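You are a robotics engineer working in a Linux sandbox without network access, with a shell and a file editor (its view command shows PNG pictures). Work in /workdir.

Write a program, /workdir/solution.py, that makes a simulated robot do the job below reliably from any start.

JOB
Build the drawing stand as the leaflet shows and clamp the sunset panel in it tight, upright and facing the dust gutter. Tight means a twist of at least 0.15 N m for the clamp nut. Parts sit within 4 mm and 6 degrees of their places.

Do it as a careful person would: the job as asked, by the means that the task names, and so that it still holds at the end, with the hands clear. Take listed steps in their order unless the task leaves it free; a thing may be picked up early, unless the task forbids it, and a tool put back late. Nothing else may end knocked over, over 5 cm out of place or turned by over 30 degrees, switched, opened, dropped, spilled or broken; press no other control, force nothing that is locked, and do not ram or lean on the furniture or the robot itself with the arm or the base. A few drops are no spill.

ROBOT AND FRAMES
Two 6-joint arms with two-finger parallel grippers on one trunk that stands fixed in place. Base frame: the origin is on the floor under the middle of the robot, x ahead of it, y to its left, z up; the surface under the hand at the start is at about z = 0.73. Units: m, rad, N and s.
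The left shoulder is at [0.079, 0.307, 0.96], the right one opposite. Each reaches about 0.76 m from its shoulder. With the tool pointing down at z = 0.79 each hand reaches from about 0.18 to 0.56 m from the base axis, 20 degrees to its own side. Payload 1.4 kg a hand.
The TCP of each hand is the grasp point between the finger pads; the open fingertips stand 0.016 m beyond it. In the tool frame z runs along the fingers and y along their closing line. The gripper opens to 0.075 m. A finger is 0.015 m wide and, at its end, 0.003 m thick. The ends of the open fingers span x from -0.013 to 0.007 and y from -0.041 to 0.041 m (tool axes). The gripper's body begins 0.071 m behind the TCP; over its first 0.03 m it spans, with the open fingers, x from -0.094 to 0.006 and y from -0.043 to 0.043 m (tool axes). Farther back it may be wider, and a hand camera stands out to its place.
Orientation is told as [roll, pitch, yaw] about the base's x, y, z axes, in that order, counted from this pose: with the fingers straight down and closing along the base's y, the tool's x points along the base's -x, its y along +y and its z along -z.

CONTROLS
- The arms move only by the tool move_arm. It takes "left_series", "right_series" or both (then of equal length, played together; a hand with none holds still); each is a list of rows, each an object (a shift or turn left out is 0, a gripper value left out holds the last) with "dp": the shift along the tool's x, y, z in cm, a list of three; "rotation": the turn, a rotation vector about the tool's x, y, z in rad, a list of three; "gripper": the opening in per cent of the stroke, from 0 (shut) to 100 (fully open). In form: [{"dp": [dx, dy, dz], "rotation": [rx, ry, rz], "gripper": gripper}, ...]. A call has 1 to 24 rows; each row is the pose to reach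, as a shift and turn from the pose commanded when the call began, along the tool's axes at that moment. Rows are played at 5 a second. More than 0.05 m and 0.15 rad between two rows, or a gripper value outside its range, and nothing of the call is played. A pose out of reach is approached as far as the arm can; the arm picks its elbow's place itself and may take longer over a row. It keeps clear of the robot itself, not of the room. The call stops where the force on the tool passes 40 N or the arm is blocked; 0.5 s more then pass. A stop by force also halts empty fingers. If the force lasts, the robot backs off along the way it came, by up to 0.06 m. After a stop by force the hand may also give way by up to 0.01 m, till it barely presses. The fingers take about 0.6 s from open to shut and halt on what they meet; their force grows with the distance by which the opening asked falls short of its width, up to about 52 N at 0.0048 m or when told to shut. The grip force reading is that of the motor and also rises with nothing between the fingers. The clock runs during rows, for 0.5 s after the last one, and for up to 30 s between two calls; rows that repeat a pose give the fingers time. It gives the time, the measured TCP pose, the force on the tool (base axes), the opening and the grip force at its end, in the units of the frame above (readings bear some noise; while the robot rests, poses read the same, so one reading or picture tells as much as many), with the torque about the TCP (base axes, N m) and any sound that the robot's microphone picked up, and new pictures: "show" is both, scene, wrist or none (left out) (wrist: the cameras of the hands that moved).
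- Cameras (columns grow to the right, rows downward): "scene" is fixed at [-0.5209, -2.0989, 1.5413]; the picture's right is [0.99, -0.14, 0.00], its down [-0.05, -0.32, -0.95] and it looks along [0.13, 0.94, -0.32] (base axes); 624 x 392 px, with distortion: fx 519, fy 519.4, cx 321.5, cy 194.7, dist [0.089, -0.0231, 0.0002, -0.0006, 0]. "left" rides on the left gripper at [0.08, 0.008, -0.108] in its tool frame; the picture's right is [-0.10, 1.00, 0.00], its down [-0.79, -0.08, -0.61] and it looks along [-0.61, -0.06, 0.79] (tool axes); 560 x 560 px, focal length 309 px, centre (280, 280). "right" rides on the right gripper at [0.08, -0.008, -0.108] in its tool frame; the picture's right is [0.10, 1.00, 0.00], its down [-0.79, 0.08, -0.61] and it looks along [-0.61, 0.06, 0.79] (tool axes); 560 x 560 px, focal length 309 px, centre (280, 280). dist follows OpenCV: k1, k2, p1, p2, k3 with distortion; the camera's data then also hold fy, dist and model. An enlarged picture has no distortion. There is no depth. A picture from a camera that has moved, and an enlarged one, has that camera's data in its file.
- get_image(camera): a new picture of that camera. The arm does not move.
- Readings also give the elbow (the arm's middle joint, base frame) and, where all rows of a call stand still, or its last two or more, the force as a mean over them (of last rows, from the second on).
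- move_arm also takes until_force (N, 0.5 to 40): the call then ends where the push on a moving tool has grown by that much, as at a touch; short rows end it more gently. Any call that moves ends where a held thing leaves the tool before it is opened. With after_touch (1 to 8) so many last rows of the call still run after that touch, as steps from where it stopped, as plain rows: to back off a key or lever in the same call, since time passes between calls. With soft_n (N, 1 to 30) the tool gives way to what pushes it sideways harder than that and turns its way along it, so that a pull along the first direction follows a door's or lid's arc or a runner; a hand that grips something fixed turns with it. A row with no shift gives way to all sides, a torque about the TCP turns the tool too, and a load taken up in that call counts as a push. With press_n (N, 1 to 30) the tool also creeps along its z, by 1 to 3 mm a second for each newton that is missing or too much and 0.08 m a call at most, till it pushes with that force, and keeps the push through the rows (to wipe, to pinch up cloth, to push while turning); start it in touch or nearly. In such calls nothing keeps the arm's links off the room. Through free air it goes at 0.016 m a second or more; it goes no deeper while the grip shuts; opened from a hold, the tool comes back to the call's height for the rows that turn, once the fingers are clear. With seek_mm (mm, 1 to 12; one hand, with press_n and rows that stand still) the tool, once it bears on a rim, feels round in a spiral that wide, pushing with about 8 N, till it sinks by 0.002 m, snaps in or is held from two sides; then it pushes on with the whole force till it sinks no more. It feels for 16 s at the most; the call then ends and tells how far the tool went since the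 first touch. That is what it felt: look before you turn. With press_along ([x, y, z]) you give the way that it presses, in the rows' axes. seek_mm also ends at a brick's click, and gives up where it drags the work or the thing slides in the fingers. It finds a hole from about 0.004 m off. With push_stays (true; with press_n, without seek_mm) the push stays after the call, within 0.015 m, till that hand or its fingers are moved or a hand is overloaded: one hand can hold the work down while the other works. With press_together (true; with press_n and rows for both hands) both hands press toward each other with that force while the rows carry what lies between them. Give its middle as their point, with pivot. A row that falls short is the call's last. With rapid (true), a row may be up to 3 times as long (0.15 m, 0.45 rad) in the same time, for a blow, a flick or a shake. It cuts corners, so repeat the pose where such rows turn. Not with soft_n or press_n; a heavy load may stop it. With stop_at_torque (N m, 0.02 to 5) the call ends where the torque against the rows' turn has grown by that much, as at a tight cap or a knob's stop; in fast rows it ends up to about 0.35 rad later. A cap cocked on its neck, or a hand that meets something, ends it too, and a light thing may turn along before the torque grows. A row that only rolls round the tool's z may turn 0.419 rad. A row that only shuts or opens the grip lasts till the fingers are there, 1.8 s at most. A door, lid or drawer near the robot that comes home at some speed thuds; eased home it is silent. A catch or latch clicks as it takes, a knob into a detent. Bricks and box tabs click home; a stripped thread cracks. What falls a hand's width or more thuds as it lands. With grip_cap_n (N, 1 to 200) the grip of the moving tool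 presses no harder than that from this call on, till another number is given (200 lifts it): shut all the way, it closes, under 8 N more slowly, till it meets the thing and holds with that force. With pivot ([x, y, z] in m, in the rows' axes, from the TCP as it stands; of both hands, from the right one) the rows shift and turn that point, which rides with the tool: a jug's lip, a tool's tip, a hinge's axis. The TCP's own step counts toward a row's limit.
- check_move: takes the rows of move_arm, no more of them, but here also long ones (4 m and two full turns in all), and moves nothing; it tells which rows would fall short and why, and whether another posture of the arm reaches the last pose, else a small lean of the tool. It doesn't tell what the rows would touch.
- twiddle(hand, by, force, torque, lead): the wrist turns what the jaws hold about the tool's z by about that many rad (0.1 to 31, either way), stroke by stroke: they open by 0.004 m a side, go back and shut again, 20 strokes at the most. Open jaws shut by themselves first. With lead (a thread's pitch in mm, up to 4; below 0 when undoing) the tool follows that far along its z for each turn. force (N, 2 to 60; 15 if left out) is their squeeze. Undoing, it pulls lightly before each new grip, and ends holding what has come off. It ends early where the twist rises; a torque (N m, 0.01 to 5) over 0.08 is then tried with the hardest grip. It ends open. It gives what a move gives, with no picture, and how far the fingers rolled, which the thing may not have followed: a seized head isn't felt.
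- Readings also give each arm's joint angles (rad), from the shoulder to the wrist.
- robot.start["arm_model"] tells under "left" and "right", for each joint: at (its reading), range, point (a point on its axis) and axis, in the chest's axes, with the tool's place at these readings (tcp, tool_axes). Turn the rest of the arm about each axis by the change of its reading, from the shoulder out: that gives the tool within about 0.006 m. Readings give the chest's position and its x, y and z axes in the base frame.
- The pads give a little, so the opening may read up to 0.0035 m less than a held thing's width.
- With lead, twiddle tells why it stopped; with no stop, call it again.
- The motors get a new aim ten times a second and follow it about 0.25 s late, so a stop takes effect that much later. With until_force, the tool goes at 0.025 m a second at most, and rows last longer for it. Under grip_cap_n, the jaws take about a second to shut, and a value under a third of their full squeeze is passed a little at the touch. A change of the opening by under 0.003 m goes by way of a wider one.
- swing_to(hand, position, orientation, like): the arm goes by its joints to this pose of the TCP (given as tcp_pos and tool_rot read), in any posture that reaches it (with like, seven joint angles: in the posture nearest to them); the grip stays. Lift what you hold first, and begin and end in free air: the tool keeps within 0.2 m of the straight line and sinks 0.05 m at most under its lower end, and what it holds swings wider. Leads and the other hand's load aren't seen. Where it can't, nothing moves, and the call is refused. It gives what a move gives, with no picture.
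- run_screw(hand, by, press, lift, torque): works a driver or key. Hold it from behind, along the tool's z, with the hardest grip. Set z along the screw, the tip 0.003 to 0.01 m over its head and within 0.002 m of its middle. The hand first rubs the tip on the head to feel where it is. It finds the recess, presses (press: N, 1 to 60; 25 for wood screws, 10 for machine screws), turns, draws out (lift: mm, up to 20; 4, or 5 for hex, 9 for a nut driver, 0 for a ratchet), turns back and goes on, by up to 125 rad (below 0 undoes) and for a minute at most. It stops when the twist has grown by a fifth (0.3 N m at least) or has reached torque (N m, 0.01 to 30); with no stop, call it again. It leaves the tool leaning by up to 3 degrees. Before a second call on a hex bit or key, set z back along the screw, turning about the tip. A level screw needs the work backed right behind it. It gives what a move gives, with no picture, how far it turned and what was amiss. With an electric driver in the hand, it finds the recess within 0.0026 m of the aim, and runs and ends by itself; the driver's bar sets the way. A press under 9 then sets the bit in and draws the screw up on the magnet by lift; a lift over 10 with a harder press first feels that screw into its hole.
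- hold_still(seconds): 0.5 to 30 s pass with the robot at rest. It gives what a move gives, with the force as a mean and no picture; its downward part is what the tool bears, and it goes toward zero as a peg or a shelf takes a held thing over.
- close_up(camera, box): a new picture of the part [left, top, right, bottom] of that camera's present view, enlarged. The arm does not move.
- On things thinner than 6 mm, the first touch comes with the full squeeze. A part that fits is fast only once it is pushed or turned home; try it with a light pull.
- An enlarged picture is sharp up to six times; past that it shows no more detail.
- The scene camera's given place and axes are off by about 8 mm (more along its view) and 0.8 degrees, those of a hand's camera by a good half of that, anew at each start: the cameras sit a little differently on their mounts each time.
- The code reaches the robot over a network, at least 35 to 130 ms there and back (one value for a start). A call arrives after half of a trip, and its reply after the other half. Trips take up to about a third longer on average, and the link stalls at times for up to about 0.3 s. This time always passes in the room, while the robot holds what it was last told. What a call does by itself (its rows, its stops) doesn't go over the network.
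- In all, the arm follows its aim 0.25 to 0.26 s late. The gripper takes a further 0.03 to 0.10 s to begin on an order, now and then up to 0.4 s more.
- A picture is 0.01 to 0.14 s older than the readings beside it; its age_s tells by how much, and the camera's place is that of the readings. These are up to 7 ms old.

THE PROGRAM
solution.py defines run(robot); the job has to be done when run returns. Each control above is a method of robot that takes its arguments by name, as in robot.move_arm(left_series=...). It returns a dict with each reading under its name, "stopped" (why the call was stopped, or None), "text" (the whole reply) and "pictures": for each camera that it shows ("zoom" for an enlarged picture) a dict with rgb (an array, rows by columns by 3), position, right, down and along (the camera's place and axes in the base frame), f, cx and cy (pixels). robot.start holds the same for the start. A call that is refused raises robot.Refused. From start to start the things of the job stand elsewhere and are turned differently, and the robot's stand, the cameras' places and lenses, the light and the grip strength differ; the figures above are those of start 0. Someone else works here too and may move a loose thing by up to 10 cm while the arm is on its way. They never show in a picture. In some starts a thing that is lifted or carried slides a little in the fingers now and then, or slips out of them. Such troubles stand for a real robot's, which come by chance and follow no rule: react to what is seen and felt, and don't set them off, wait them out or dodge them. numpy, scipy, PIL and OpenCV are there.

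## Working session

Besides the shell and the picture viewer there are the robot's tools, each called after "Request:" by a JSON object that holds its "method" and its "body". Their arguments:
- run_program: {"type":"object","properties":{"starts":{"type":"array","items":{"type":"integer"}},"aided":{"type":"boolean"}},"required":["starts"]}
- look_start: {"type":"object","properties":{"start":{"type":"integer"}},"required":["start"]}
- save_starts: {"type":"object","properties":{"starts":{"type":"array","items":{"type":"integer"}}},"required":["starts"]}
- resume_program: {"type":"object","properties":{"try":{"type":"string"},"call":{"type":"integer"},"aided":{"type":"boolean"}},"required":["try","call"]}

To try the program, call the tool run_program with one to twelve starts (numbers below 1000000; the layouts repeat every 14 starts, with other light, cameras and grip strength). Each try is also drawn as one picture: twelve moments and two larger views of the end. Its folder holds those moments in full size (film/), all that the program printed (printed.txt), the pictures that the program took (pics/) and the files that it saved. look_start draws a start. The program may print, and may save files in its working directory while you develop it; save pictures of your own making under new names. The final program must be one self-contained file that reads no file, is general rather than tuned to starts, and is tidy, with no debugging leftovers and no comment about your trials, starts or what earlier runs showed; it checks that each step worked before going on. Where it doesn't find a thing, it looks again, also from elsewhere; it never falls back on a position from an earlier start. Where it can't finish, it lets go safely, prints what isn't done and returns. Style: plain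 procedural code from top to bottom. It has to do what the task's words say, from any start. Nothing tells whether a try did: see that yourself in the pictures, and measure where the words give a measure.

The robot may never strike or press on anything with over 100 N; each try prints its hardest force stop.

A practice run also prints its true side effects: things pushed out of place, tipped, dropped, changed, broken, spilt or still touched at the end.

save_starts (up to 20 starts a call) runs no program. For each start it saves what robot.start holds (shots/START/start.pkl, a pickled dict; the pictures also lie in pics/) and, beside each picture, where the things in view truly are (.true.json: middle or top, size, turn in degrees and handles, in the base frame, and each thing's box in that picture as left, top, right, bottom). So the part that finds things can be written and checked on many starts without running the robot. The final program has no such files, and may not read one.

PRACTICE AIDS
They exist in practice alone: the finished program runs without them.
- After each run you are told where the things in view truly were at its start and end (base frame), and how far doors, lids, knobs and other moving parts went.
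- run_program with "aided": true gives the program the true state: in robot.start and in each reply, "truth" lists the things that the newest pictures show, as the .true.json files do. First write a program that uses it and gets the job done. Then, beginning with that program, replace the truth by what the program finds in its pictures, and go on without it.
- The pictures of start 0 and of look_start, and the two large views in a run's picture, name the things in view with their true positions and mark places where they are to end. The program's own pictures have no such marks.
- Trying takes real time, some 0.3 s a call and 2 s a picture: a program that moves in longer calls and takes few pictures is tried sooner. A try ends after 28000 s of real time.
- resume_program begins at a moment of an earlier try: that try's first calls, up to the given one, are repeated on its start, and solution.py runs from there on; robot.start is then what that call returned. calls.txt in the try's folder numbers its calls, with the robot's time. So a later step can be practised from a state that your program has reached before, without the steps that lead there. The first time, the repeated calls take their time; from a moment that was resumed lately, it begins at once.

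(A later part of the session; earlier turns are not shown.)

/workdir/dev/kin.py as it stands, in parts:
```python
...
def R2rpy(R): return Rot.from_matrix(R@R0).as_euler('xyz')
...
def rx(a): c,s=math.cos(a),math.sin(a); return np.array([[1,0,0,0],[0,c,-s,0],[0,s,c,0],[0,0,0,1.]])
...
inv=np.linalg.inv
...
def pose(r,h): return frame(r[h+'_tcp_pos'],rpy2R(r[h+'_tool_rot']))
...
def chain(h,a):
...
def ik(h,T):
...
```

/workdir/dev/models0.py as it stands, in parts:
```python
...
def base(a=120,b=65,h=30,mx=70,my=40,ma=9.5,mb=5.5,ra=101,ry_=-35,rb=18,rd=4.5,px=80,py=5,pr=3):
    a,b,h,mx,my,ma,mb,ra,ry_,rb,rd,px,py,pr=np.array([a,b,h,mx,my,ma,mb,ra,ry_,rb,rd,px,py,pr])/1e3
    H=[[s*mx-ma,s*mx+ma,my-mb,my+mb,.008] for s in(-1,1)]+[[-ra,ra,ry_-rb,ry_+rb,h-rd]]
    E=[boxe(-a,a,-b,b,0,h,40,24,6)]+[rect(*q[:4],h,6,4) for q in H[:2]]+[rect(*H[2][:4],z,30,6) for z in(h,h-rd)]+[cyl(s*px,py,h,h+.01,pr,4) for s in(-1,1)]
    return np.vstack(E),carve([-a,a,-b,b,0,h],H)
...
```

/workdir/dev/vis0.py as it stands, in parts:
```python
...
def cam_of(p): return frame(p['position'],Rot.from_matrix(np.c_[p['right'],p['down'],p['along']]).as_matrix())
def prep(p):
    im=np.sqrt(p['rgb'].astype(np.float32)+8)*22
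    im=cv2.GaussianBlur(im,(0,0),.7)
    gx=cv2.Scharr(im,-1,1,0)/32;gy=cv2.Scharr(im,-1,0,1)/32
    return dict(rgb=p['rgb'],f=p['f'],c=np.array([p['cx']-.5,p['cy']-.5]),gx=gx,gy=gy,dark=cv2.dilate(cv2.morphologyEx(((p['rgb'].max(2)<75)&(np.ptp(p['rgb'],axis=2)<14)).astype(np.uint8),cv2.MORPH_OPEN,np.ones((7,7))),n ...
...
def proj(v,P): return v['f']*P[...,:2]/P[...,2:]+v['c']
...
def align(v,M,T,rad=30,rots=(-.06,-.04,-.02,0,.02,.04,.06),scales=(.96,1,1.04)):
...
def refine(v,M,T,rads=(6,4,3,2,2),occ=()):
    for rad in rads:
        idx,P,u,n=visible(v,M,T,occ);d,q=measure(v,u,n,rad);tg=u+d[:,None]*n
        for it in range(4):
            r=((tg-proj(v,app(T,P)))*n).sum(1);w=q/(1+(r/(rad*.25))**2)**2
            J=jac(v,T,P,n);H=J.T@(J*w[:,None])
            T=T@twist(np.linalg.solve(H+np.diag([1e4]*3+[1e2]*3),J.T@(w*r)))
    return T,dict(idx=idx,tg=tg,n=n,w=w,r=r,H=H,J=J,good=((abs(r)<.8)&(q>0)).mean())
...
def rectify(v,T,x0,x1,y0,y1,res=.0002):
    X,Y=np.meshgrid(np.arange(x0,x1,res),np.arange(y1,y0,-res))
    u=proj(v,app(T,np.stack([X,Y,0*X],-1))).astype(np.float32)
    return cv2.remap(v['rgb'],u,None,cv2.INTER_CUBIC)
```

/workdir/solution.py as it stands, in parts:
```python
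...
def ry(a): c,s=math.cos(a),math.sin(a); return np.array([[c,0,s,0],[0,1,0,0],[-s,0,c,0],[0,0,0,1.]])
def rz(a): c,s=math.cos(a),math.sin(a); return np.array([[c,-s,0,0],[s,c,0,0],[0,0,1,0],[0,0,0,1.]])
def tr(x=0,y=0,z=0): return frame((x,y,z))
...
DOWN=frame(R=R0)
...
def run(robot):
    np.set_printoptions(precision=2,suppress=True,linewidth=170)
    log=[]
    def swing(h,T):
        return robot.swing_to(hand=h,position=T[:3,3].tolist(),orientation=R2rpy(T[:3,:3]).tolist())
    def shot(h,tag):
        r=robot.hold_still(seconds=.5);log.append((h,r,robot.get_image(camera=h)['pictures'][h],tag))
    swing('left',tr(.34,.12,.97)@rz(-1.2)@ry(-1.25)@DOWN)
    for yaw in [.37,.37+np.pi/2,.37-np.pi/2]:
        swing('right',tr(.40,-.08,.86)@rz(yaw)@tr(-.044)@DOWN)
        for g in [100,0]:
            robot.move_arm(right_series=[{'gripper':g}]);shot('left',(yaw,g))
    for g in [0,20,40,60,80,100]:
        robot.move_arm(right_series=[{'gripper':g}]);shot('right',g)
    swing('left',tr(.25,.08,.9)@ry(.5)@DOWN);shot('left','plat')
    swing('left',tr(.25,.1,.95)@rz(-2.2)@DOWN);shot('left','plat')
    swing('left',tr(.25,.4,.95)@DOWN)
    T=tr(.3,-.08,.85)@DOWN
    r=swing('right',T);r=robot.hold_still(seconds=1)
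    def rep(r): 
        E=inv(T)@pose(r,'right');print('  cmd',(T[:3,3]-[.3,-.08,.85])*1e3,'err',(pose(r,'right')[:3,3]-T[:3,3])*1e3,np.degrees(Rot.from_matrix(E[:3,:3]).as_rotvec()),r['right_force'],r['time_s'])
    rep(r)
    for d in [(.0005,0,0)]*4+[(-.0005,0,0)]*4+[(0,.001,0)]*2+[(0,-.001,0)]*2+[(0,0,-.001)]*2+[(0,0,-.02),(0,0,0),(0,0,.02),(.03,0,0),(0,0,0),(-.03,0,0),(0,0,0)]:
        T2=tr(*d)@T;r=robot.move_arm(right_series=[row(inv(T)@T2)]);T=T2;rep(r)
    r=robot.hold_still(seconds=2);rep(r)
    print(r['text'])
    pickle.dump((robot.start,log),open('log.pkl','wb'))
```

Request:
{"method": "run_program", "body": {"starts": [1], "aided": true}}

```text
start 1: the program crashed; ended at 33 s after 41 calls; force stops 0; side effects: none; picture: runs/007_start1/film.png
truly, at the start (base frame, m): stand base middle [0.349, 0.023, 0.759], turned -19.0 degrees; stand post middle [0.417, -0.225, 0.748], turned -180.0 degrees; stand post middle [0.473, -0.225, 0.748], turned -180.0 degrees; head rail middle [0.26, -0.277, 0.753], turned 66.0 degrees; grooved ledge middle [0.457, 0.285, 0.751], turned -70.0 degrees; dust gutter middle [0.324, 0.285, 0.74], turned -67.0 degrees; sunset panel middle [0.609, -0.175, 0.829], turned -90.0 degrees; panel clamp middle [0.568, 0.24, 0.75], turned 57.0 degrees; clamp nut middle [0.622, -0.422, 0.737], turned 62.0 degrees; drawing board middle [0.632, 0.025, 0.734], turned -90.0 degrees; slotted block middle [0.607, -0.175, 0.753], turned -90.0 degrees
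truly, at the end (base frame, m): stand base middle [0.349, 0.023, 0.759], turned -19.0 degrees; stand post middle [0.417, -0.225, 0.748], turned -180.0 degrees; stand post middle [0.473, -0.225, 0.748], turned -180.0 degrees; head rail middle [0.26, -0.277, 0.753], turned 66.0 degrees; grooved ledge middle [0.457, 0.285, 0.751], turned -70.0 degrees; dust gutter middle [0.324, 0.285, 0.74], turned -67.0 degrees; sunset panel middle [0.609, -0.175, 0.829], turned -90.0 degrees; panel clamp middle [0.568, 0.24, 0.75], turned 57.0 degrees; clamp nut middle [0.622, -0.422, 0.737], turned 62.0 degrees; slotted block middle [0.607, -0.175, 0.753], turned -90.0 degrees; drawing board middle [0.632, 0.025, 0.734], turned -90.0 degrees; drawing stand leaflet middle [0.766, 0.145, 0.872], turned -90.0 degrees
Traceback (most recent call last):
  File "solution.py", line 63, in run
    swing('left',tr(.25,.08,.9)@ry(.5)@DOWN);shot('left','plat')
    ~~~~~^^^^^^^^^^^^^^^^^^^^^^^^^^^^^^^^^^^
  File "solution.py", line 53, in swing
    return robot.swing_to(hand=h,position=T[:3,3].tolist(),orientation=R2rpy(T[:3,:3]).tolist())
           ~~~~~~~~~~~~~~^^^^^^^^^^^^^^^^^^^^^^^^^^^^^^^^^^^^^^^^^^^^^^^^^^^^^^^^^^^^^^^^^^^^^^^
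Refused: it found no way there; nothing moved
```

```bash
cd /workdir; head -24 runs/007_start1/printed.txt; cat > /tmp/m.py <<'E'
import pickle,numpy as np,cv2
from PIL import Image
S,log=pickle.load(open('runs/007_start1/log.pkl','rb'))
ims=[log[i][2]['rgb'][::-1,::-1] for i in [0,2,3,4,6,8,12,13]]
Image.fromarray(np.vstack([np.hstack(ims[i*4:i*4+4]) for i in range(2)])).save('pics/a.png')
E
python3 /tmp/m.py
```

```text
Traceback (most recent call last):
  File "solution.py", line 63, in run
    swing('left',tr(.25,.08,.9)@ry(.5)@DOWN);shot('left','plat')
    ~~~~~^^^^^^^^^^^^^^^^^^^^^^^^^^^^^^^^^^^
  File "solution.py", line 53, in swing
    return robot.swing_to(hand=h,position=T[:3,3].tolist(),orientation=R2rpy(T[:3,:3]).tolist())
           ~~~~~~~~~~~~~~^^^^^^^^^^^^^^^^^^^^^^^^^^^^^^^^^^^^^^^^^^^^^^^^^^^^^^^^^^^^^^^^^^^^^^^
Refused: it found no way there; nothing movedTraceback (most recent call last):
  File "/tmp/m.py", line 3, in <module>
    S,log=pickle.load(open('runs/007_start1/log.pkl','rb'))
                      ~~~~^^^^^^^^^^^^^^^^^^^^^^^^^^^^^^^^
FileNotFoundError: [Errno 2] No such file or directory: 'runs/007_start1/log.pkl'
```

View /workdir/pics/a.png

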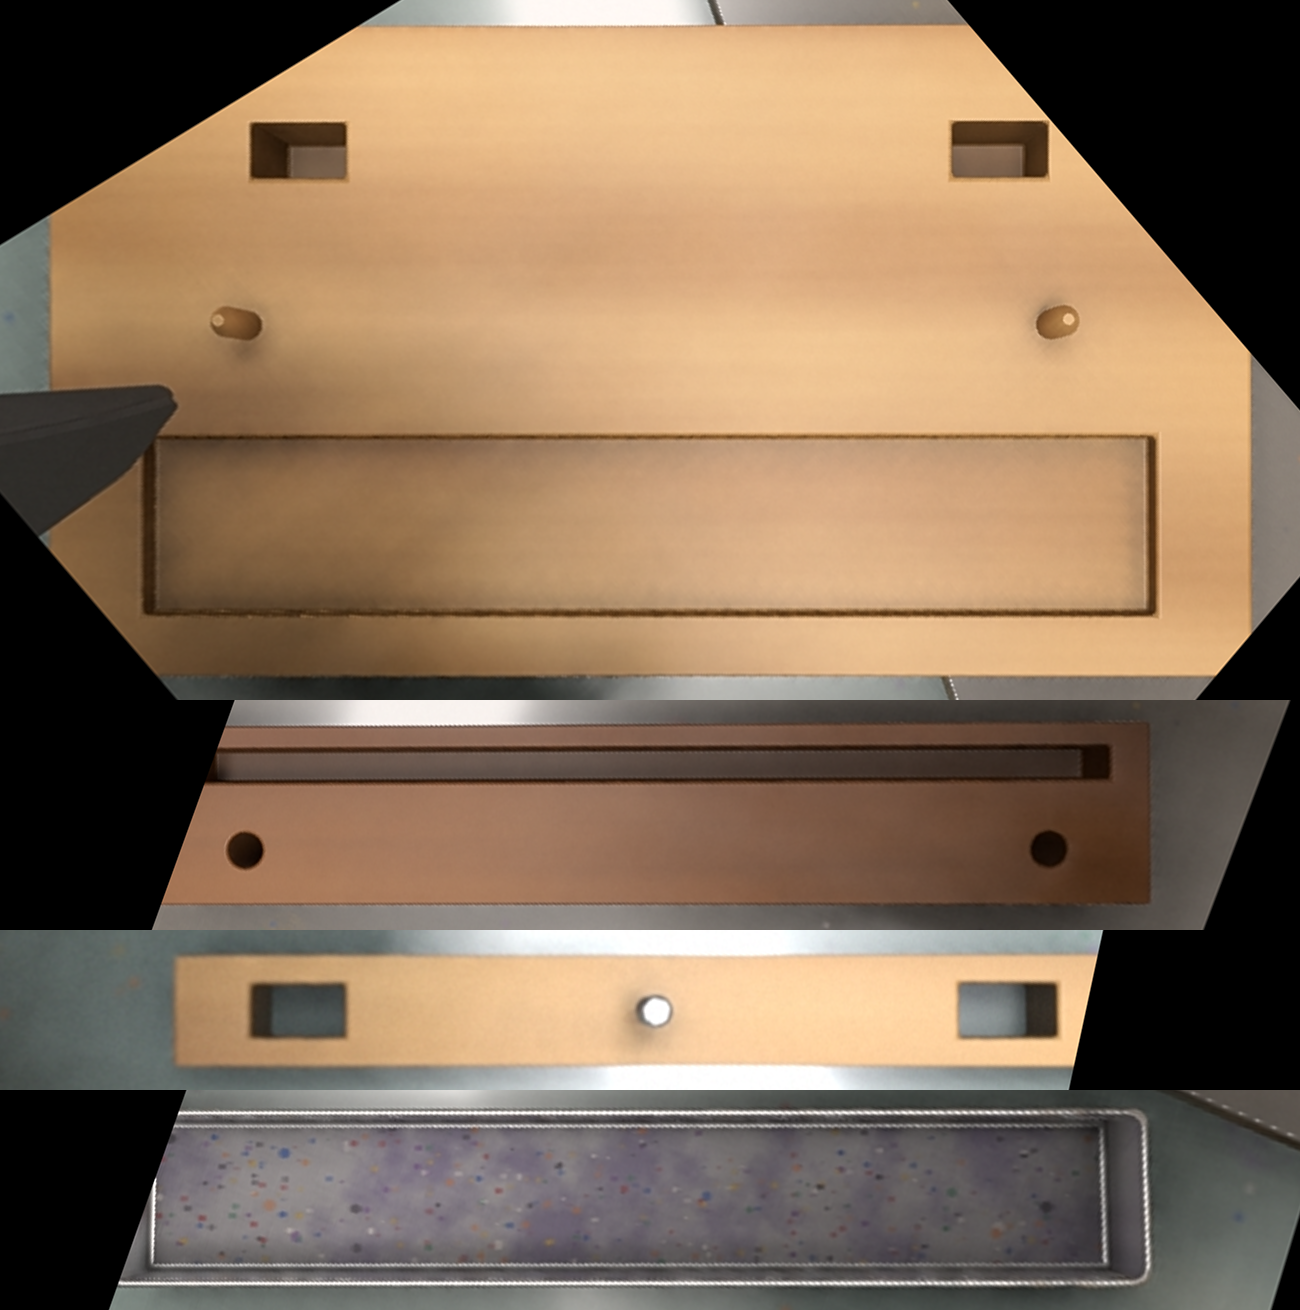

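```bash
cd /workdir; python3 - <<'E'
s=open('solution.py').read()
s=s.replace("swing('left',tr(.25,.08,.9)@ry(.5)@DOWN);shot('left','plat')","swing('right',tr(.3,-.4,.9)@DOWN);swing('left',tr(.33,.05,.97)@rz(-2.6)@DOWN);shot('left','plat')")
s=s.replace("    print(r['text'])\n","    robot.close_up(camera='scene',box=[310,60,470,220])\n")
open('solution.py','w').write(s)
E
```

```text
(no output)
```

Request:
{"method": "run_program", "body": {"starts": [1]}}

```text
start 1: the program ran to its end; ended at 64 s after 73 calls; force stops 0; side effects: none; picture: runs/008_start1/film.png
truly, at the start (base frame, m): stand base middle [0.349, 0.023, 0.759], turned -19.0 degrees; stand post middle [0.417, -0.225, 0.748], turned -180.0 degrees; stand post middle [0.473, -0.225, 0.748], turned -180.0 degrees; head rail middle [0.26, -0.277, 0.753], turned 66.0 degrees; grooved ledge middle [0.457, 0.285, 0.751], turned -70.0 degrees; dust gutter middle [0.324, 0.285, 0.74], turned -67.0 degrees; sunset panel middle [0.609, -0.175, 0.829], turned -90.0 degrees; panel clamp middle [0.568, 0.24, 0.75], turned 57.0 degrees; clamp nut middle [0.622, -0.422, 0.737], turned 62.0 degrees; drawing board middle [0.632, 0.025, 0.734], turned -90.0 degrees; slotted block middle [0.607, -0.175, 0.753], turned -90.0 degrees
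truly, at the end (base frame, m): stand base middle [0.349, 0.023, 0.759], turned -19.0 degrees; stand post middle [0.417, -0.225, 0.748], turned -180.0 degrees; stand post middle [0.473, -0.225, 0.748], turned -180.0 degrees; head rail middle [0.26, -0.277, 0.753], turned 66.0 degrees; grooved ledge middle [0.457, 0.285, 0.751], turned -70.0 degrees; dust gutter middle [0.324, 0.285, 0.74], turned -67.0 degrees; sunset panel middle [0.609, -0.175, 0.829], turned -90.0 degrees; panel clamp middle [0.568, 0.24, 0.75], turned 57.0 degrees; clamp nut middle [0.622, -0.422, 0.737], turned 62.0 degrees; press nut middle [0.435, 0.45, 0.737], turned -90.0 degrees; press nut middle [0.435, 0.52, 0.737], turned -90.0 degrees; slotted block middle [0.607, -0.175, 0.753], turned -90.0 degrees; drawing board middle [0.632, 0.025, 0.734], turned -90.0 degrees; press base middle [0.44, 0.715, 0.797], turned -90.0 degrees
  cmd [0. 0. 0.] err [-1.   0.2  0.6] [-0.23  0.12 -0.29] [-2.7, -2.1, -0.4] 44.4
  cmd [0.5 0.  0. ] err [-0.5 -0.4  0. ] [-0.23  0.23 -0.11] [-1.3, -1.0, 0.8] 45.2
  cmd [1. 0. 0.] err [-1.  -0.4  0.1] [-0.23  0.23 -0.11] [-1.5, -0.8, 0.9] 46.0
  cmd [1.5 0.  0. ] err [-0.9  0.4  0.4] [-0.29  0.12 -0.17] [-1.8, -1.2, 0.5] 46.8
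  cmd [2. 0. 0.] err [-0.4  1.1  1.1] [-0.29  0.   -0.11] [-0.6, -0.2, 0.0] 47.6
  cmd [1.5 0.  0. ] err [0.1 1.1 0.8] [-0.29  0.   -0.11] [-0.7, -0.6, 0.3] 48.4
  cmd [1. 0. 0.] err [0.6 1.1 0.8] [-0.29  0.   -0.11] [-0.8, -0.6, 0.2] 49.2
  cmd [0.5 0.  0. ] err [-0.1  0.7  0.3] [-0.23  0.11 -0.17] [1.5, 0.4, 0.0] 50.0
  cmd [0. 0. 0.] err [0.2 0.5 0.3] [-0.23  0.11 -0.17] [1.0, 1.2, 0.6] 50.8
  cmd [0. 1. 0.] err [-0.3  0.1  0.3] [-0.23  0.11 -0.17] [0.3, 0.1, 0.0] 51.6
  cmd [0. 2. 0.] err [-0.5 -0.7  0.3] [-0.23  0.11 -0.17] [0.4, 0.5, 0.6] 52.4
  cmd [0. 1. 0.] err [-0.5  0.3  0.3] [-0.23  0.12 -0.29] [0.0, 1.3, 0.0] 53.2
  cmd [0. 0. 0.] err [-0.4  0.7  0.2] [-0.23  0.23 -0.17] [1.5, 0.3, -0.4] 54.0
  cmd [ 0.  0. -1.] err [-0.1  0.4  0.7] [-0.23  0.23 -0.11] [0.6, 0.8, 1.0] 54.8
  cmd [ 0.  0. -2.] err [-0.2  0.4  1.7] [-0.23  0.23 -0.11] [0.7, 0.7, 0.4] 55.6
  cmd [  0.   0. -22.] err [0.5 0.5 1.7] [-0.23  0.17  0.  ] [0.6, 0.7, 1.6] 56.4
  cmd [  0.   0. -22.] err [0.4 0.4 1.7] [-0.23  0.17  0.  ] [-0.8, -1.4, 0.9] 57.2
  cmd [ 0.  0. -2.] err [ 0.3  0.4 -0.2] [-0.11  0.17 -0.11] [0.3, -1.6, -1.7] 58.0
  cmd [30.  0. -2.] err [1.  1.1 0.5] [-0.29 -0.    0.29] [-1.9, -2.1, 0.5] 58.8
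  cmd [30.  0. -2.] err [1.2 1.2 0.5] [-0.29 -0.06  0.29] [-2.4, -1.5, 0.8] 59.6
  cmd [-0.  0. -2.] err [ 1.1 -1.1 -1.7] [ 0.    0.4  -0.29] [2.0, 0.7, -1.1] 60.4
  cmd [-0.  0. -2.] err [ 0.9 -1.2 -1.8] [ 0.    0.4  -0.29] [2.3, 1.9, 0.2] 61.2
  cmd [-0.  0. -2.] err [ 0.8 -1.3 -1.8] [ 0.    0.4  -0.29] [1.6, 1.5, -0.3] 63.8
```

```bash
cd /workdir; head -22 runs/008_start1/printed.txt; cat > /tmp/m.py <<'E'
import pickle,numpy as np,cv2,glob
from PIL import Image
S,log=pickle.load(open('runs/008_start1/log.pkl','rb'))
ims=[log[i][2]['rgb'][::-1,::-1] for i in [0,2,3,4,6,8,12]]+[np.array(Image.open(glob.glob('runs/008_start1/pics/*zoom.png')[0]).resize((560,560)))]
Image.fromarray(np.vstack([np.hstack(ims[i*4:i*4+4]) for i in range(2)])).save('pics/a.png')
E
python3 /tmp/m.py
```

```text
  cmd [0. 0. 0.] err [-1.   0.2  0.6] [-0.23  0.12 -0.29] [-2.7, -2.1, -0.4] 44.4
  cmd [0.5 0.  0. ] err [-0.5 -0.4  0. ] [-0.23  0.23 -0.11] [-1.3, -1.0, 0.8] 45.2
  cmd [1. 0. 0.] err [-1.  -0.4  0.1] [-0.23  0.23 -0.11] [-1.5, -0.8, 0.9] 46.0
  cmd [1.5 0.  0. ] err [-0.9  0.4  0.4] [-0.29  0.12 -0.17] [-1.8, -1.2, 0.5] 46.8
  cmd [2. 0. 0.] err [-0.4  1.1  1.1] [-0.29  0.   -0.11] [-0.6, -0.2, 0.0] 47.6
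  cmd [1.5 0.  0. ] err [0.1 1.1 0.8] [-0.29  0.   -0.11] [-0.7, -0.6, 0.3] 48.4
  cmd [1. 0. 0.] err [0.6 1.1 0.8] [-0.29  0.   -0.11] [-0.8, -0.6, 0.2] 49.2
  cmd [0.5 0.  0. ] err [-0.1  0.7  0.3] [-0.23  0.11 -0.17] [1.5, 0.4, 0.0] 50.0
  cmd [0. 0. 0.] err [0.2 0.5 0.3] [-0.23  0.11 -0.17] [1.0, 1.2, 0.6] 50.8
  cmd [0. 1. 0.] err [-0.3  0.1  0.3] [-0.23  0.11 -0.17] [0.3, 0.1, 0.0] 51.6
  cmd [0. 2. 0.] err [-0.5 -0.7  0.3] [-0.23  0.11 -0.17] [0.4, 0.5, 0.6] 52.4
  cmd [0. 1. 0.] err [-0.5  0.3  0.3] [-0.23  0.12 -0.29] [0.0, 1.3, 0.0] 53.2
  cmd [0. 0. 0.] err [-0.4  0.7  0.2] [-0.23  0.23 -0.17] [1.5, 0.3, -0.4] 54.0
  cmd [ 0.  0. -1.] err [-0.1  0.4  0.7] [-0.23  0.23 -0.11] [0.6, 0.8, 1.0] 54.8
  cmd [ 0.  0. -2.] err [-0.2  0.4  1.7] [-0.23  0.23 -0.11] [0.7, 0.7, 0.4] 55.6
  cmd [  0.   0. -22.] err [0.5 0.5 1.7] [-0.23  0.17  0.  ] [0.6, 0.7, 1.6] 56.4
  cmd [  0.   0. -22.] err [0.4 0.4 1.7] [-0.23  0.17  0.  ] [-0.8, -1.4, 0.9] 57.2
  cmd [ 0.  0. -2.] err [ 0.3  0.4 -0.2] [-0.11  0.17 -0.11] [0.3, -1.6, -1.7] 58.0
  cmd [30.  0. -2.] err [1.  1.1 0.5] [-0.29 -0.    0.29] [-1.9, -2.1, 0.5] 58.8
  cmd [30.  0. -2.] err [1.2 1.2 0.5] [-0.29 -0.06  0.29] [-2.4, -1.5, 0.8] 59.6
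  cmd [-0.  0. -2.] err [ 1.1 -1.1 -1.7] [ 0.    0.4  -0.29] [2.0, 0.7, -1.1] 60.4
  cmd [-0.  0. -2.] err [ 0.9 -1.2 -1.8] [ 0.    0.4  -0.29] [2.3, 1.9, 0.2] 61.2
```

View /workdir/pics/a.png

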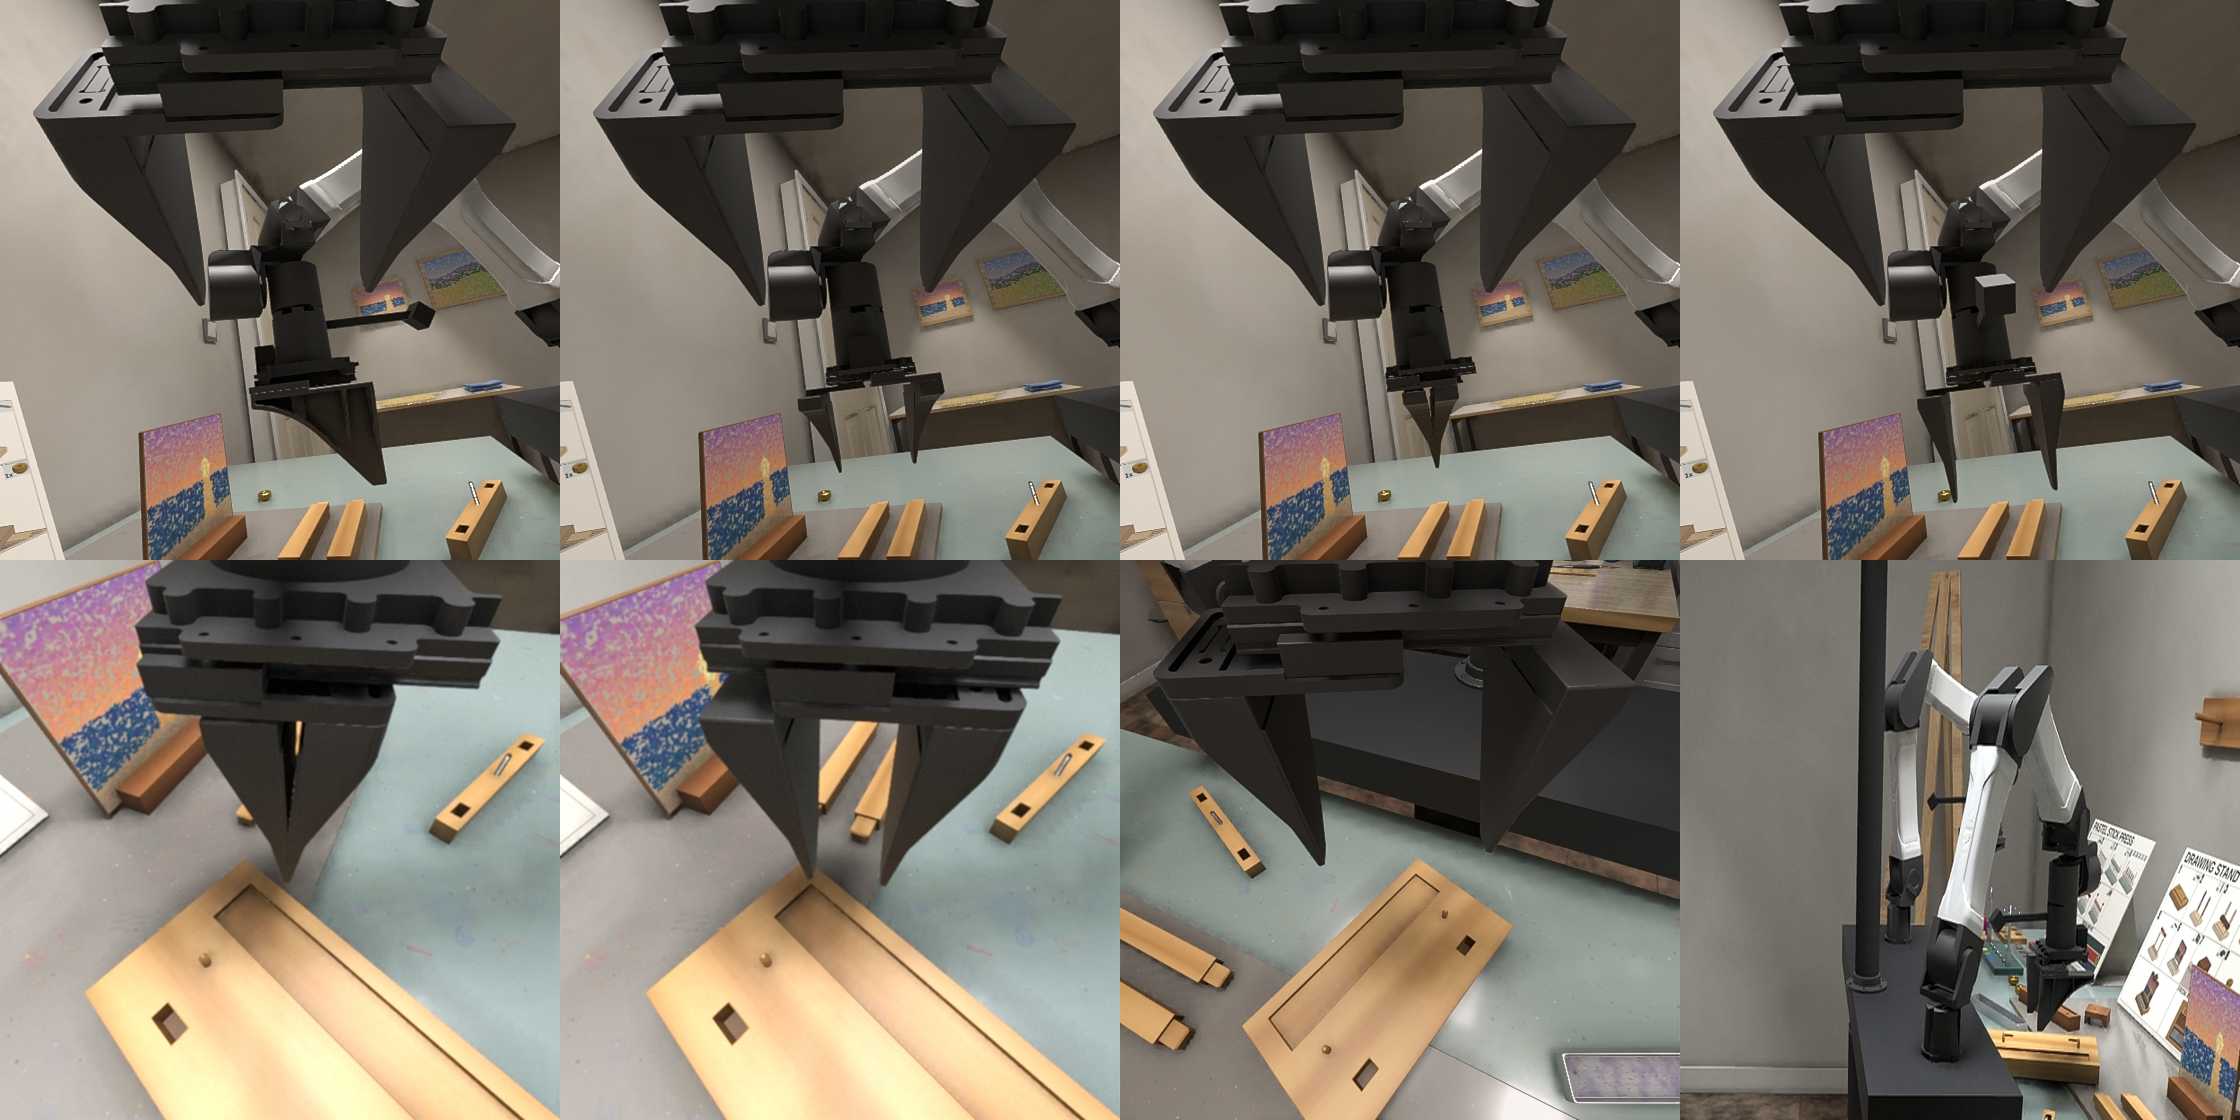

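```bash
cd /workdir; cat > /tmp/g.py <<'E'
import sys;sys.path.insert(0,'dev')
from models0 import *
np.set_printoptions(precision=4,suppress=True,linewidth=170)
S,log=pickle.load(open('runs/008_start1/log.pkl','rb'))
OFF={'left':np.radians([-1.96,.35,-.15,-2.3,1.88,1.8]),'right':np.radians([1.06,.1,.1,-2.45,-.43,3.6])}
CM={'left':[.0022,-.005,-.0038],'right':[.0037,.0065,-.001]}
def tool(r,h): return chain(h,ik(h,pose(r,h))[0]+OFF[h])[-1]
def cam(l): h,r,p=l[:3];return tool(r,h)@inv(pose(r,h))@cam_of(p)@tr(*CM[h])
out=[]
for i,P in [(0,tr(0,.04,0)@rx(-np.pi/2)),(1,rx(-np.pi/2)),(4,rz(np.pi/2)@rx(-np.pi/2))]:
    l=log[i];T=inv(cam(l))@tool(l[1],'right')@P
    im=rectify(prep(l[2]),T,-.11,.11,-.03,.25,.0004);im=(255*(im/255)**.6).astype(np.uint8)
    for x in range(-100,101,20): cv2.line(im,(int((x+110)*2.5),0),(int((x+110)*2.5),700),(0,255,0) if x else (255,0,0),1)
    for y in range(-20,241,20): cv2.line(im,(0,int((250-y)*2.5)),(550,int((250-y)*2.5)),(0,255,0) if y else (255,0,0),1)
    out.append(im)
Image.fromarray(np.hstack(out)).save('pics/a.png')
l=log[12];C=cam(l)
for nm,(u,v) in {'top1':(1315,745),'top2':(1678,812),'bot1':(1320,775),'bot2':(1678,877),'tab1':(1322,783),'tab2':(1678,898)}.items():
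    d=C[:3,:3]@[(559-(u-1120)-279.5)/309.2,(559-(v-560)-279.5)/309.2,1]
    print(nm,[C[:3,3]+d*(z-C[2,3])/d[2] for z in (.73,.78,.83,.86,.89)])
E
python3 /tmp/g.py
```

```text
top1 [array([ 0.0362, -0.2585,  0.73  ]), array([ 0.089 , -0.2123,  0.78  ]), array([ 0.1418, -0.166 ,  0.83  ]), array([ 0.1734, -0.1383,  0.86  ]), array([ 0.2051, -0.1106,  0.89  ])]
top2 [array([-0.0081,  0.322 ,  0.73  ]), array([0.051 , 0.2858, 0.78  ]), array([0.11  , 0.2496, 0.83  ]), array([0.1455, 0.2278, 0.86  ]), array([0.1809, 0.2061, 0.89  ])]
bot1 [array([ 0.1021, -0.2094,  0.73  ]), array([ 0.1455, -0.1702,  0.78  ]), array([ 0.1889, -0.1309,  0.83  ]), array([ 0.215 , -0.1074,  0.86  ]), array([ 0.2411, -0.0838,  0.89  ])]
bot2 [array([0.1095, 0.311 , 0.73  ]), array([0.1519, 0.2763, 0.78  ]), array([0.1943, 0.2417, 0.83  ]), array([0.2197, 0.2209, 0.86  ]), array([0.2451, 0.2001, 0.89  ])]
tab1 [array([ 0.1175, -0.1967,  0.73  ]), array([ 0.1587, -0.1592,  0.78  ]), array([ 0.1999, -0.1218,  0.83  ]), array([ 0.2247, -0.0993,  0.86  ]), array([ 0.2494, -0.0769,  0.89  ])]
tab2 [array([0.1411, 0.308 , 0.73  ]), array([0.179 , 0.2738, 0.78  ]), array([0.2169, 0.2396, 0.83  ]), array([0.2396, 0.219 , 0.86  ]), array([0.2623, 0.1985, 0.89  ])]
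```

View /workdir/pics/a.png

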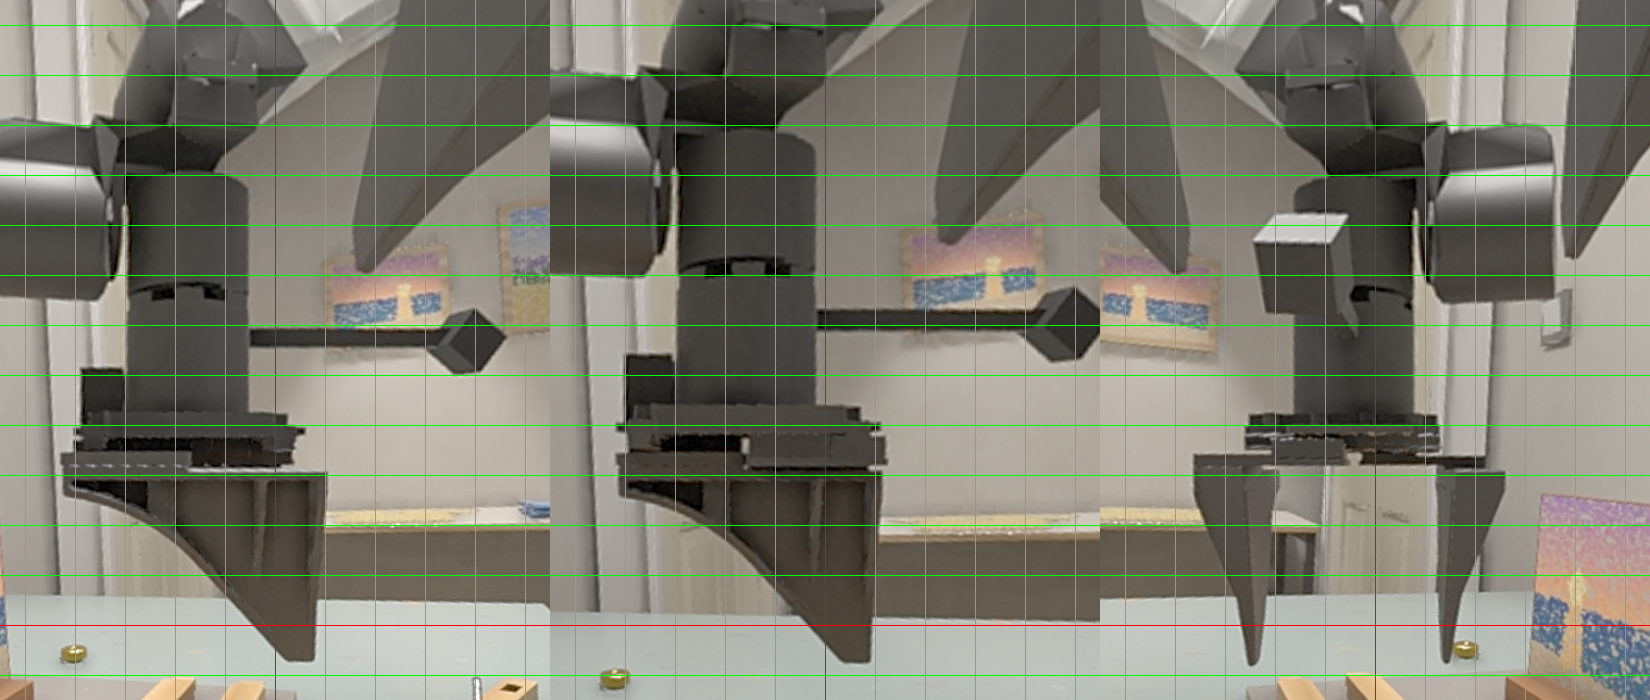

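```bash
cd /workdir; cat > /tmp/g2.py <<'E'
exec(open('/tmp/g.py').read().split('out=[]')[0])
l=log[12];C=cam(l);v=prep(l[2]);M=base()
W=tr(.349,.023,.759)@rz(np.radians(-19))@ry(-np.radians(3))@tr(0,0,-.022)
T=align(v,M,inv(C)@W);T,f=refine(v,M,T);print(f['good'],(C@T)[:3,3],np.degrees(Rot.from_matrix((C@T)[:3,:3]).as_euler('xyz')))
im=(255*(l[2]['rgb']/255)**.5).astype(np.uint8)
for x,z,c in [(.12,.893,(255,0,0)),(.12,.80,(0,255,0)),(.12,.73,(0,0,255))]:
    u=proj(v,app(inv(C),np.array([[x,-.2,z],[x,.3,z]]))).astype(int);cv2.line(im,u[0],u[1],c,1)
a=np.array(Image.open('runs/005_start1/pics/000_left.png')).astype(int);b=np.array(Image.open('runs/008_start1/pics/000_left.png'));print(abs(a-b).mean())
crops=[]
for s,h in [(0,'left'),(2,'right'),(5,'left'),(6,'right')]:
    p=pickle.load(open(f'shots/{s}/start.pkl','rb'))['pictures'][h]['rgb']
    crops.append(cv2.resize(p[220:290,150:410],None,fx=2,fy=2,interpolation=cv2.INTER_CUBIC))
Image.fromarray(np.hstack([im[::-1,::-1],np.vstack(crops)])).save('pics/a.png')
import json
p=S['pictures']['scene'];J=json.load(open(__import__('glob').glob('runs/008_start1/pics/*zoom.json')[0]));print(J);C=cam_of(J)
for nm,(u,w) in {'near front':(2025,1093),'near back':(1865,1093),'far back':(1843,925),'rbase':(1940,1055),'lbase':(1898,938)}.items():
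    s=624/560 if J['f']>1100 else 1
    d=C[:3,:3]@[((u-1680)*s-J['cx'])/J['f'],((w-560)*s-J['cy'])/J['f'],1];print(nm,[C[:3,3]+d*(y-C[1,3])/d[1] for y in (-.4,-.3,.3,.4)])
E
python3 /tmp/g2.py
```

```text
0.9493670886075949 [0.3515 0.0226 0.7362] [  1.0133  -2.328  -20.5066]
0.0
{'position': [-0.1738, -1.4384, 1.2233], 'right': [1.0, 0.0096, 0.0], 'down': [0.0026, -0.2665, -0.9638], 'along': [-0.0092, 0.9638, -0.2666], 'f': 752.6, 'cx': 146.7, 'cy': 326.1, 'age_s': 0.084}
near front [array([ 0.1227, -0.4   ,  0.6053]), array([ 0.1512, -0.3   ,  0.5457]), array([0.3225, 0.3   , 0.1886]), array([0.3511, 0.4   , 0.1291])]
near back [array([-0.1244, -0.4   ,  0.6038]), array([-0.1197, -0.3   ,  0.5442]), array([-0.0911,  0.3   ,  0.1863]), array([-0.0864,  0.4   ,  0.1266])]
far back [array([-0.1601, -0.4   ,  0.8776]), array([-0.1587, -0.3   ,  0.8443]), array([-0.1508,  0.3   ,  0.6445]), array([-0.1495,  0.4   ,  0.6112])]
rbase [array([-0.0111, -0.4   ,  0.6695]), array([ 0.0046, -0.3   ,  0.6162]), array([0.0986, 0.3   , 0.2962]), array([0.1143, 0.4   , 0.2429])]
lbase [array([-0.0798, -0.4   ,  0.8579]), array([-0.0707, -0.3   ,  0.8227]), array([-0.0164,  0.3   ,  0.6115]), array([-0.0073,  0.4   ,  0.5763])]
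```

View /workdir/pics/a.png

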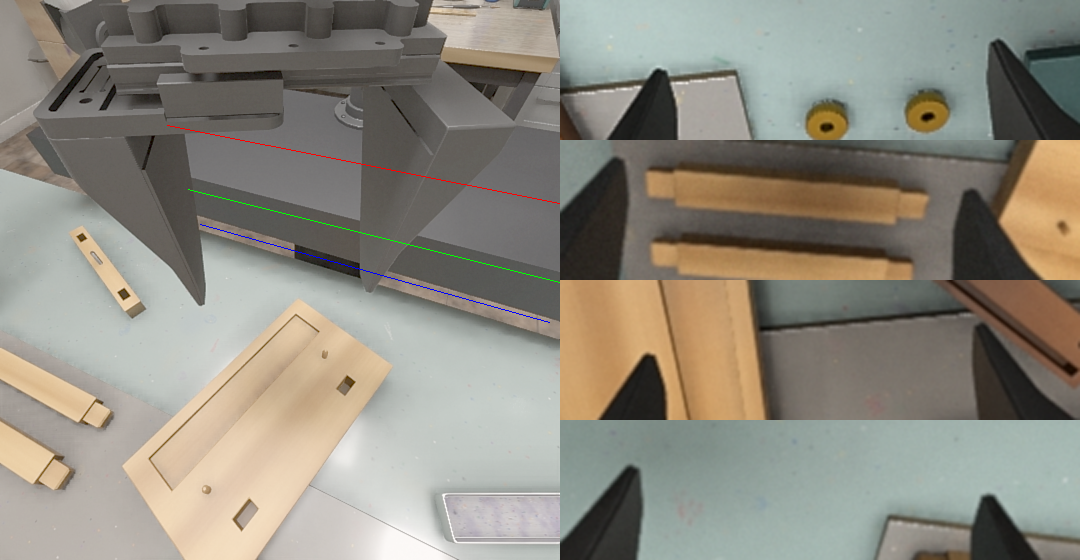

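```bash
cd /workdir
cat dev/kin.py > solution.py; cat >> solution.py <<'E'
def row(D,g=None):
    r={'dp':(D[:3,3]*100).tolist(),'rotation':Rot.from_matrix(D[:3,:3]).as_rotvec().tolist()}
    if g is not None: r['gripper']=g
    return r
def run(robot):
    np.set_printoptions(precision=2,suppress=True,linewidth=170)
    def swing(h,T):
        return robot.swing_to(hand=h,position=T[:3,3].tolist(),orientation=R2rpy(T[:3,:3]).tolist())
    swing('left',tr(.25,.4,.95)@DOWN)
    T=tr(.40,-.1,.875)@ry(-np.pi/3)@DOWN
    swing('right',T)
    print(robot.check_move(right_series=[row(inv(T)@tr(-.01-.003*k)@T) for k in range(24)])['text'][:700])
    T=tr(.31,-.1,.98)@ry(-np.pi/3)@DOWN
    swing('right',T)
    print(robot.check_move(right_series=[row(inv(T)@tr(0,0,-.01-.003*k)@T) for k in range(24)])['text'][:700])
    T=tr(.32,-.1,.87)@rz(1.57)@DOWN
    swing('right',T);rng=np.random.default_rng(0);T0=T
    for amp in [0,.002,.004,.008]:
        E=[];Q=[]
        for k in range(6):
            T2=tr(*rng.normal(0,.006,3))@T0;a=ik('right',T2)[0]
            rows=[T2]+([chain('right',a+s*amp*np.array([1,1,1,2,2,2]))[-1] for s in(1,-.8,.6,-.45,.3,-.15,0)] if amp else [])
            r=robot.move_arm(right_series=[row(inv(T)@X) for X in rows]);T=T2
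            E.append((pose(r,'right')[:3,3]-T[:3,3])*1e3);Q.append((ik('right',pose(r,'right'))[0]-a)*1e3)
        print(amp,np.mean(E,0),np.std(E,0),np.mean(Q,0),np.std(Q,0))
    c=np.array([t for t in robot.start['truth'] if t['name']=='stand base'][0]['centre']);log=[]
    h='right';cand=[]
    while len(cand)<1500:
        a=rng.uniform([-.4,-1,-1.3,-.5,-1.4,-2],[1.3,1.3,1.3,1.5,1.4,2]);F=chain(h,a);T=F[-1]
        C=T@tr(.08,0,-.108)@ry(-.3);d=(inv(C)@[*c,1])[:3]
        if T[2,3]<.86 or T[0,3]>.52 or T[0,3]<.22 or C[2,3]<.94 or F[4][2,3]<.98 or d[2]<.2 or np.hypot(d[0],d[1]*.6)>.22*d[2]: continue
        cand.append(a)
    A=np.array(cand)*[2,2,2,1,1,.6];pick=[0]
    for k in range(44): pick.append(int(np.argmax(np.linalg.norm(A[:,None]-A[pick],axis=2).min(1))))
    for i in pick:
        try: swing(h,tr(.3,-.2,1.0)@DOWN);swing(h,chain(h,cand[i])[-1])
        except robot.Refused as e: continue
        r=robot.hold_still(seconds=.5)
        log.append((h,r,robot.get_image(camera=h)['pictures'][h]))
    pickle.dump((robot.start,log),open('log.pkl','wb'))
E
```

```text
(no output)
```

Request:
{"method": "run_program", "body": {"starts": [2,12], "aided": true}}

```text
start 2: the program ran to its end; ended at 237 s after 204 calls; force stops 0; side effects: none; picture: runs/009_start2/film.png
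truly, at the start (base frame, m): stand base middle [0.433, 0.075, 0.761], turned 81.0 degrees; stand post middle [0.419, -0.185, 0.748], turned 180.0 degrees; stand post middle [0.475, -0.185, 0.748], turned 180.0 degrees; head rail middle [0.613, -0.32, 0.761], turned -30.0 degrees; grooved ledge middle [0.604, 0.166, 0.751], turned -70.0 degrees; dust gutter middle [0.547, 0.378, 0.749], turned -25.0 degrees; sunset panel middle [0.611, -0.135, 0.829], turned -90.0 degrees; panel clamp middle [0.38, 0.276, 0.746], turned 112.0 degrees; clamp nut middle [0.339, -0.134, 0.737], turned 119.0 degrees; drawing board middle [0.634, 0.065, 0.734], turned -90.0 degrees; slotted block middle [0.609, -0.135, 0.753], turned -90.0 degrees
truly, at the end (base frame, m): stand base middle [0.433, 0.075, 0.761], turned 81.0 degrees; stand post middle [0.419, -0.185, 0.748], turned 180.0 degrees; stand post middle [0.475, -0.185, 0.748], turned 180.0 degrees; head rail middle [0.613, -0.32, 0.761], turned -30.0 degrees; grooved ledge middle [0.604, 0.166, 0.751], turned -70.0 degrees; dust gutter middle [0.547, 0.378, 0.749], turned -25.0 degrees; sunset panel middle [0.611, -0.135, 0.829], turned -90.0 degrees; panel clamp middle [0.38, 0.276, 0.746], turned 112.0 degrees; clamp nut middle [0.339, -0.134, 0.737], turned 119.0 degrees; rammer middle [0.502, 0.483, 0.756], turned -90.0 degrees; rammer middle [0.548, 0.509, 0.756], turned -90.0 degrees; rammer holder middle [0.525, 0.535, 0.74], turned -90.0 degrees
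every row is in reach
every row is in reach
0 [ 0.57 -0.16 -0.18] [0.61 0.47 0.75] [-0.31  0.17  0.77 -2.42 -2.54  0.19] [2.02 5.14 4.6  4.39 0.85 4.15]
0.002 [0.21 0.16 0.  ] [0.35 0.36 0.37] [ 0.9   1.88 -2.28  1.39 -2.03  0.73] [0.42 2.44 2.31 1.68 1.21 3.63]
0.004 [-0.28  0.02 -0.47] [0.49 0.3  0.35] [0.07 1.36 0.11 0.1  1.03 0.58] [1.1  1.12 2.3  1.36 1.01 1.95]
0.008 [-0.14  0.34 -0.17] [0.63 0.43 0.24] [ 0.38  0.06  0.35 -1.32  0.98  2.05] [1.07 1.35 2.29 1.92 1.08 1.83]

start 12: the program ran to its end; ended at 240 s after 208 calls; force stops 0; side effects: none; picture: runs/009_start12/film.png
truly, at the start (base frame, m): stand base middle [0.439, -0.037, 0.761], turned 16.0 degrees; stand post middle [0.467, -0.275, 0.748], turned -180.0 degrees; stand post middle [0.523, -0.275, 0.748], turned -180.0 degrees; head rail middle [0.745, -0.348, 0.762], turned 94.0 degrees; grooved ledge middle [0.477, 0.235, 0.751], turned -90.0 degrees; dust gutter middle [0.598, 0.248, 0.749], turned -106.0 degrees; sunset panel middle [0.659, -0.225, 0.829], turned -90.0 degrees; panel clamp middle [0.359, 0.212, 0.741], turned -99.0 degrees; clamp nut middle [0.55, -0.406, 0.739], turned 103.0 degrees; press nut middle [0.485, 0.4, 0.737], turned -90.0 degrees; press nut middle [0.485, 0.47, 0.737], turned -90.0 degrees; rammer middle [0.552, 0.435, 0.756], turned -90.0 degrees; rammer middle [0.552, 0.383, 0.756], turned -90.0 degrees; rammer middle [0.552, 0.487, 0.756], turned -90.0 degrees; rammer holder middle [0.575, 0.435, 0.74], turned -90.0 degrees; rammer middle [0.598, 0.409, 0.756], turned -90.0 degrees
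truly, at the end (base frame, m): stand base middle [0.439, -0.037, 0.761], turned 16.0 degrees; stand post middle [0.467, -0.275, 0.748], turned -180.0 degrees; stand post middle [0.523, -0.275, 0.748], turned -180.0 degrees; head rail middle [0.745, -0.348, 0.762], turned 94.0 degrees; grooved ledge middle [0.477, 0.235, 0.751], turned -90.0 degrees; dust gutter middle [0.598, 0.248, 0.749], turned -106.0 degrees; sunset panel middle [0.659, -0.225, 0.829], turned -90.0 degrees; panel clamp middle [0.359, 0.212, 0.741], turned -99.0 degrees; clamp nut middle [0.55, -0.406, 0.739], turned 103.0 degrees; press nut middle [0.485, 0.4, 0.737], turned -90.0 degrees; press nut middle [0.485, 0.47, 0.737], turned -90.0 degrees; rammer middle [0.552, 0.383, 0.756], turned -90.0 degrees; rammer middle [0.552, 0.435, 0.756], turned -90.0 degrees; slotted block middle [0.657, -0.225, 0.753], turned -90.0 degrees; rammer middle [0.552, 0.487, 0.756], turned -90.0 degrees; rammer holder middle [0.575, 0.435, 0.74], turned -90.0 degrees
every row is in reach
every row is in reach
0 [-0.26 -0.76 -0.34] [0.55 0.82 0.81] [ 0.68  1.03  0.96  0.97 -4.08  2.85] [1.31 4.1  3.   1.69 1.59 4.88]
0.002 [ 0.13  0.21 -0.2 ] [0.38 0.25 0.42] [-0.01  1.93 -1.88  0.91  0.43 -0.01] [1.3  0.93 1.09 1.85 1.03 3.71]
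0.004 [ 0.14  0.26 -0.2 ] [0.33 0.61 0.37] [-0.1   1.24 -1.   -0.23  0.71  0.07] [1.2  2.38 2.72 1.94 1.72 2.62]
0.008 [ 0.14  0.56 -0.07] [0.38 0.56 0.66] [ 0.18  1.33 -1.88 -0.14  1.2   1.51] [1.13 1.15 3.3  2.62 1.25 1.71]
```

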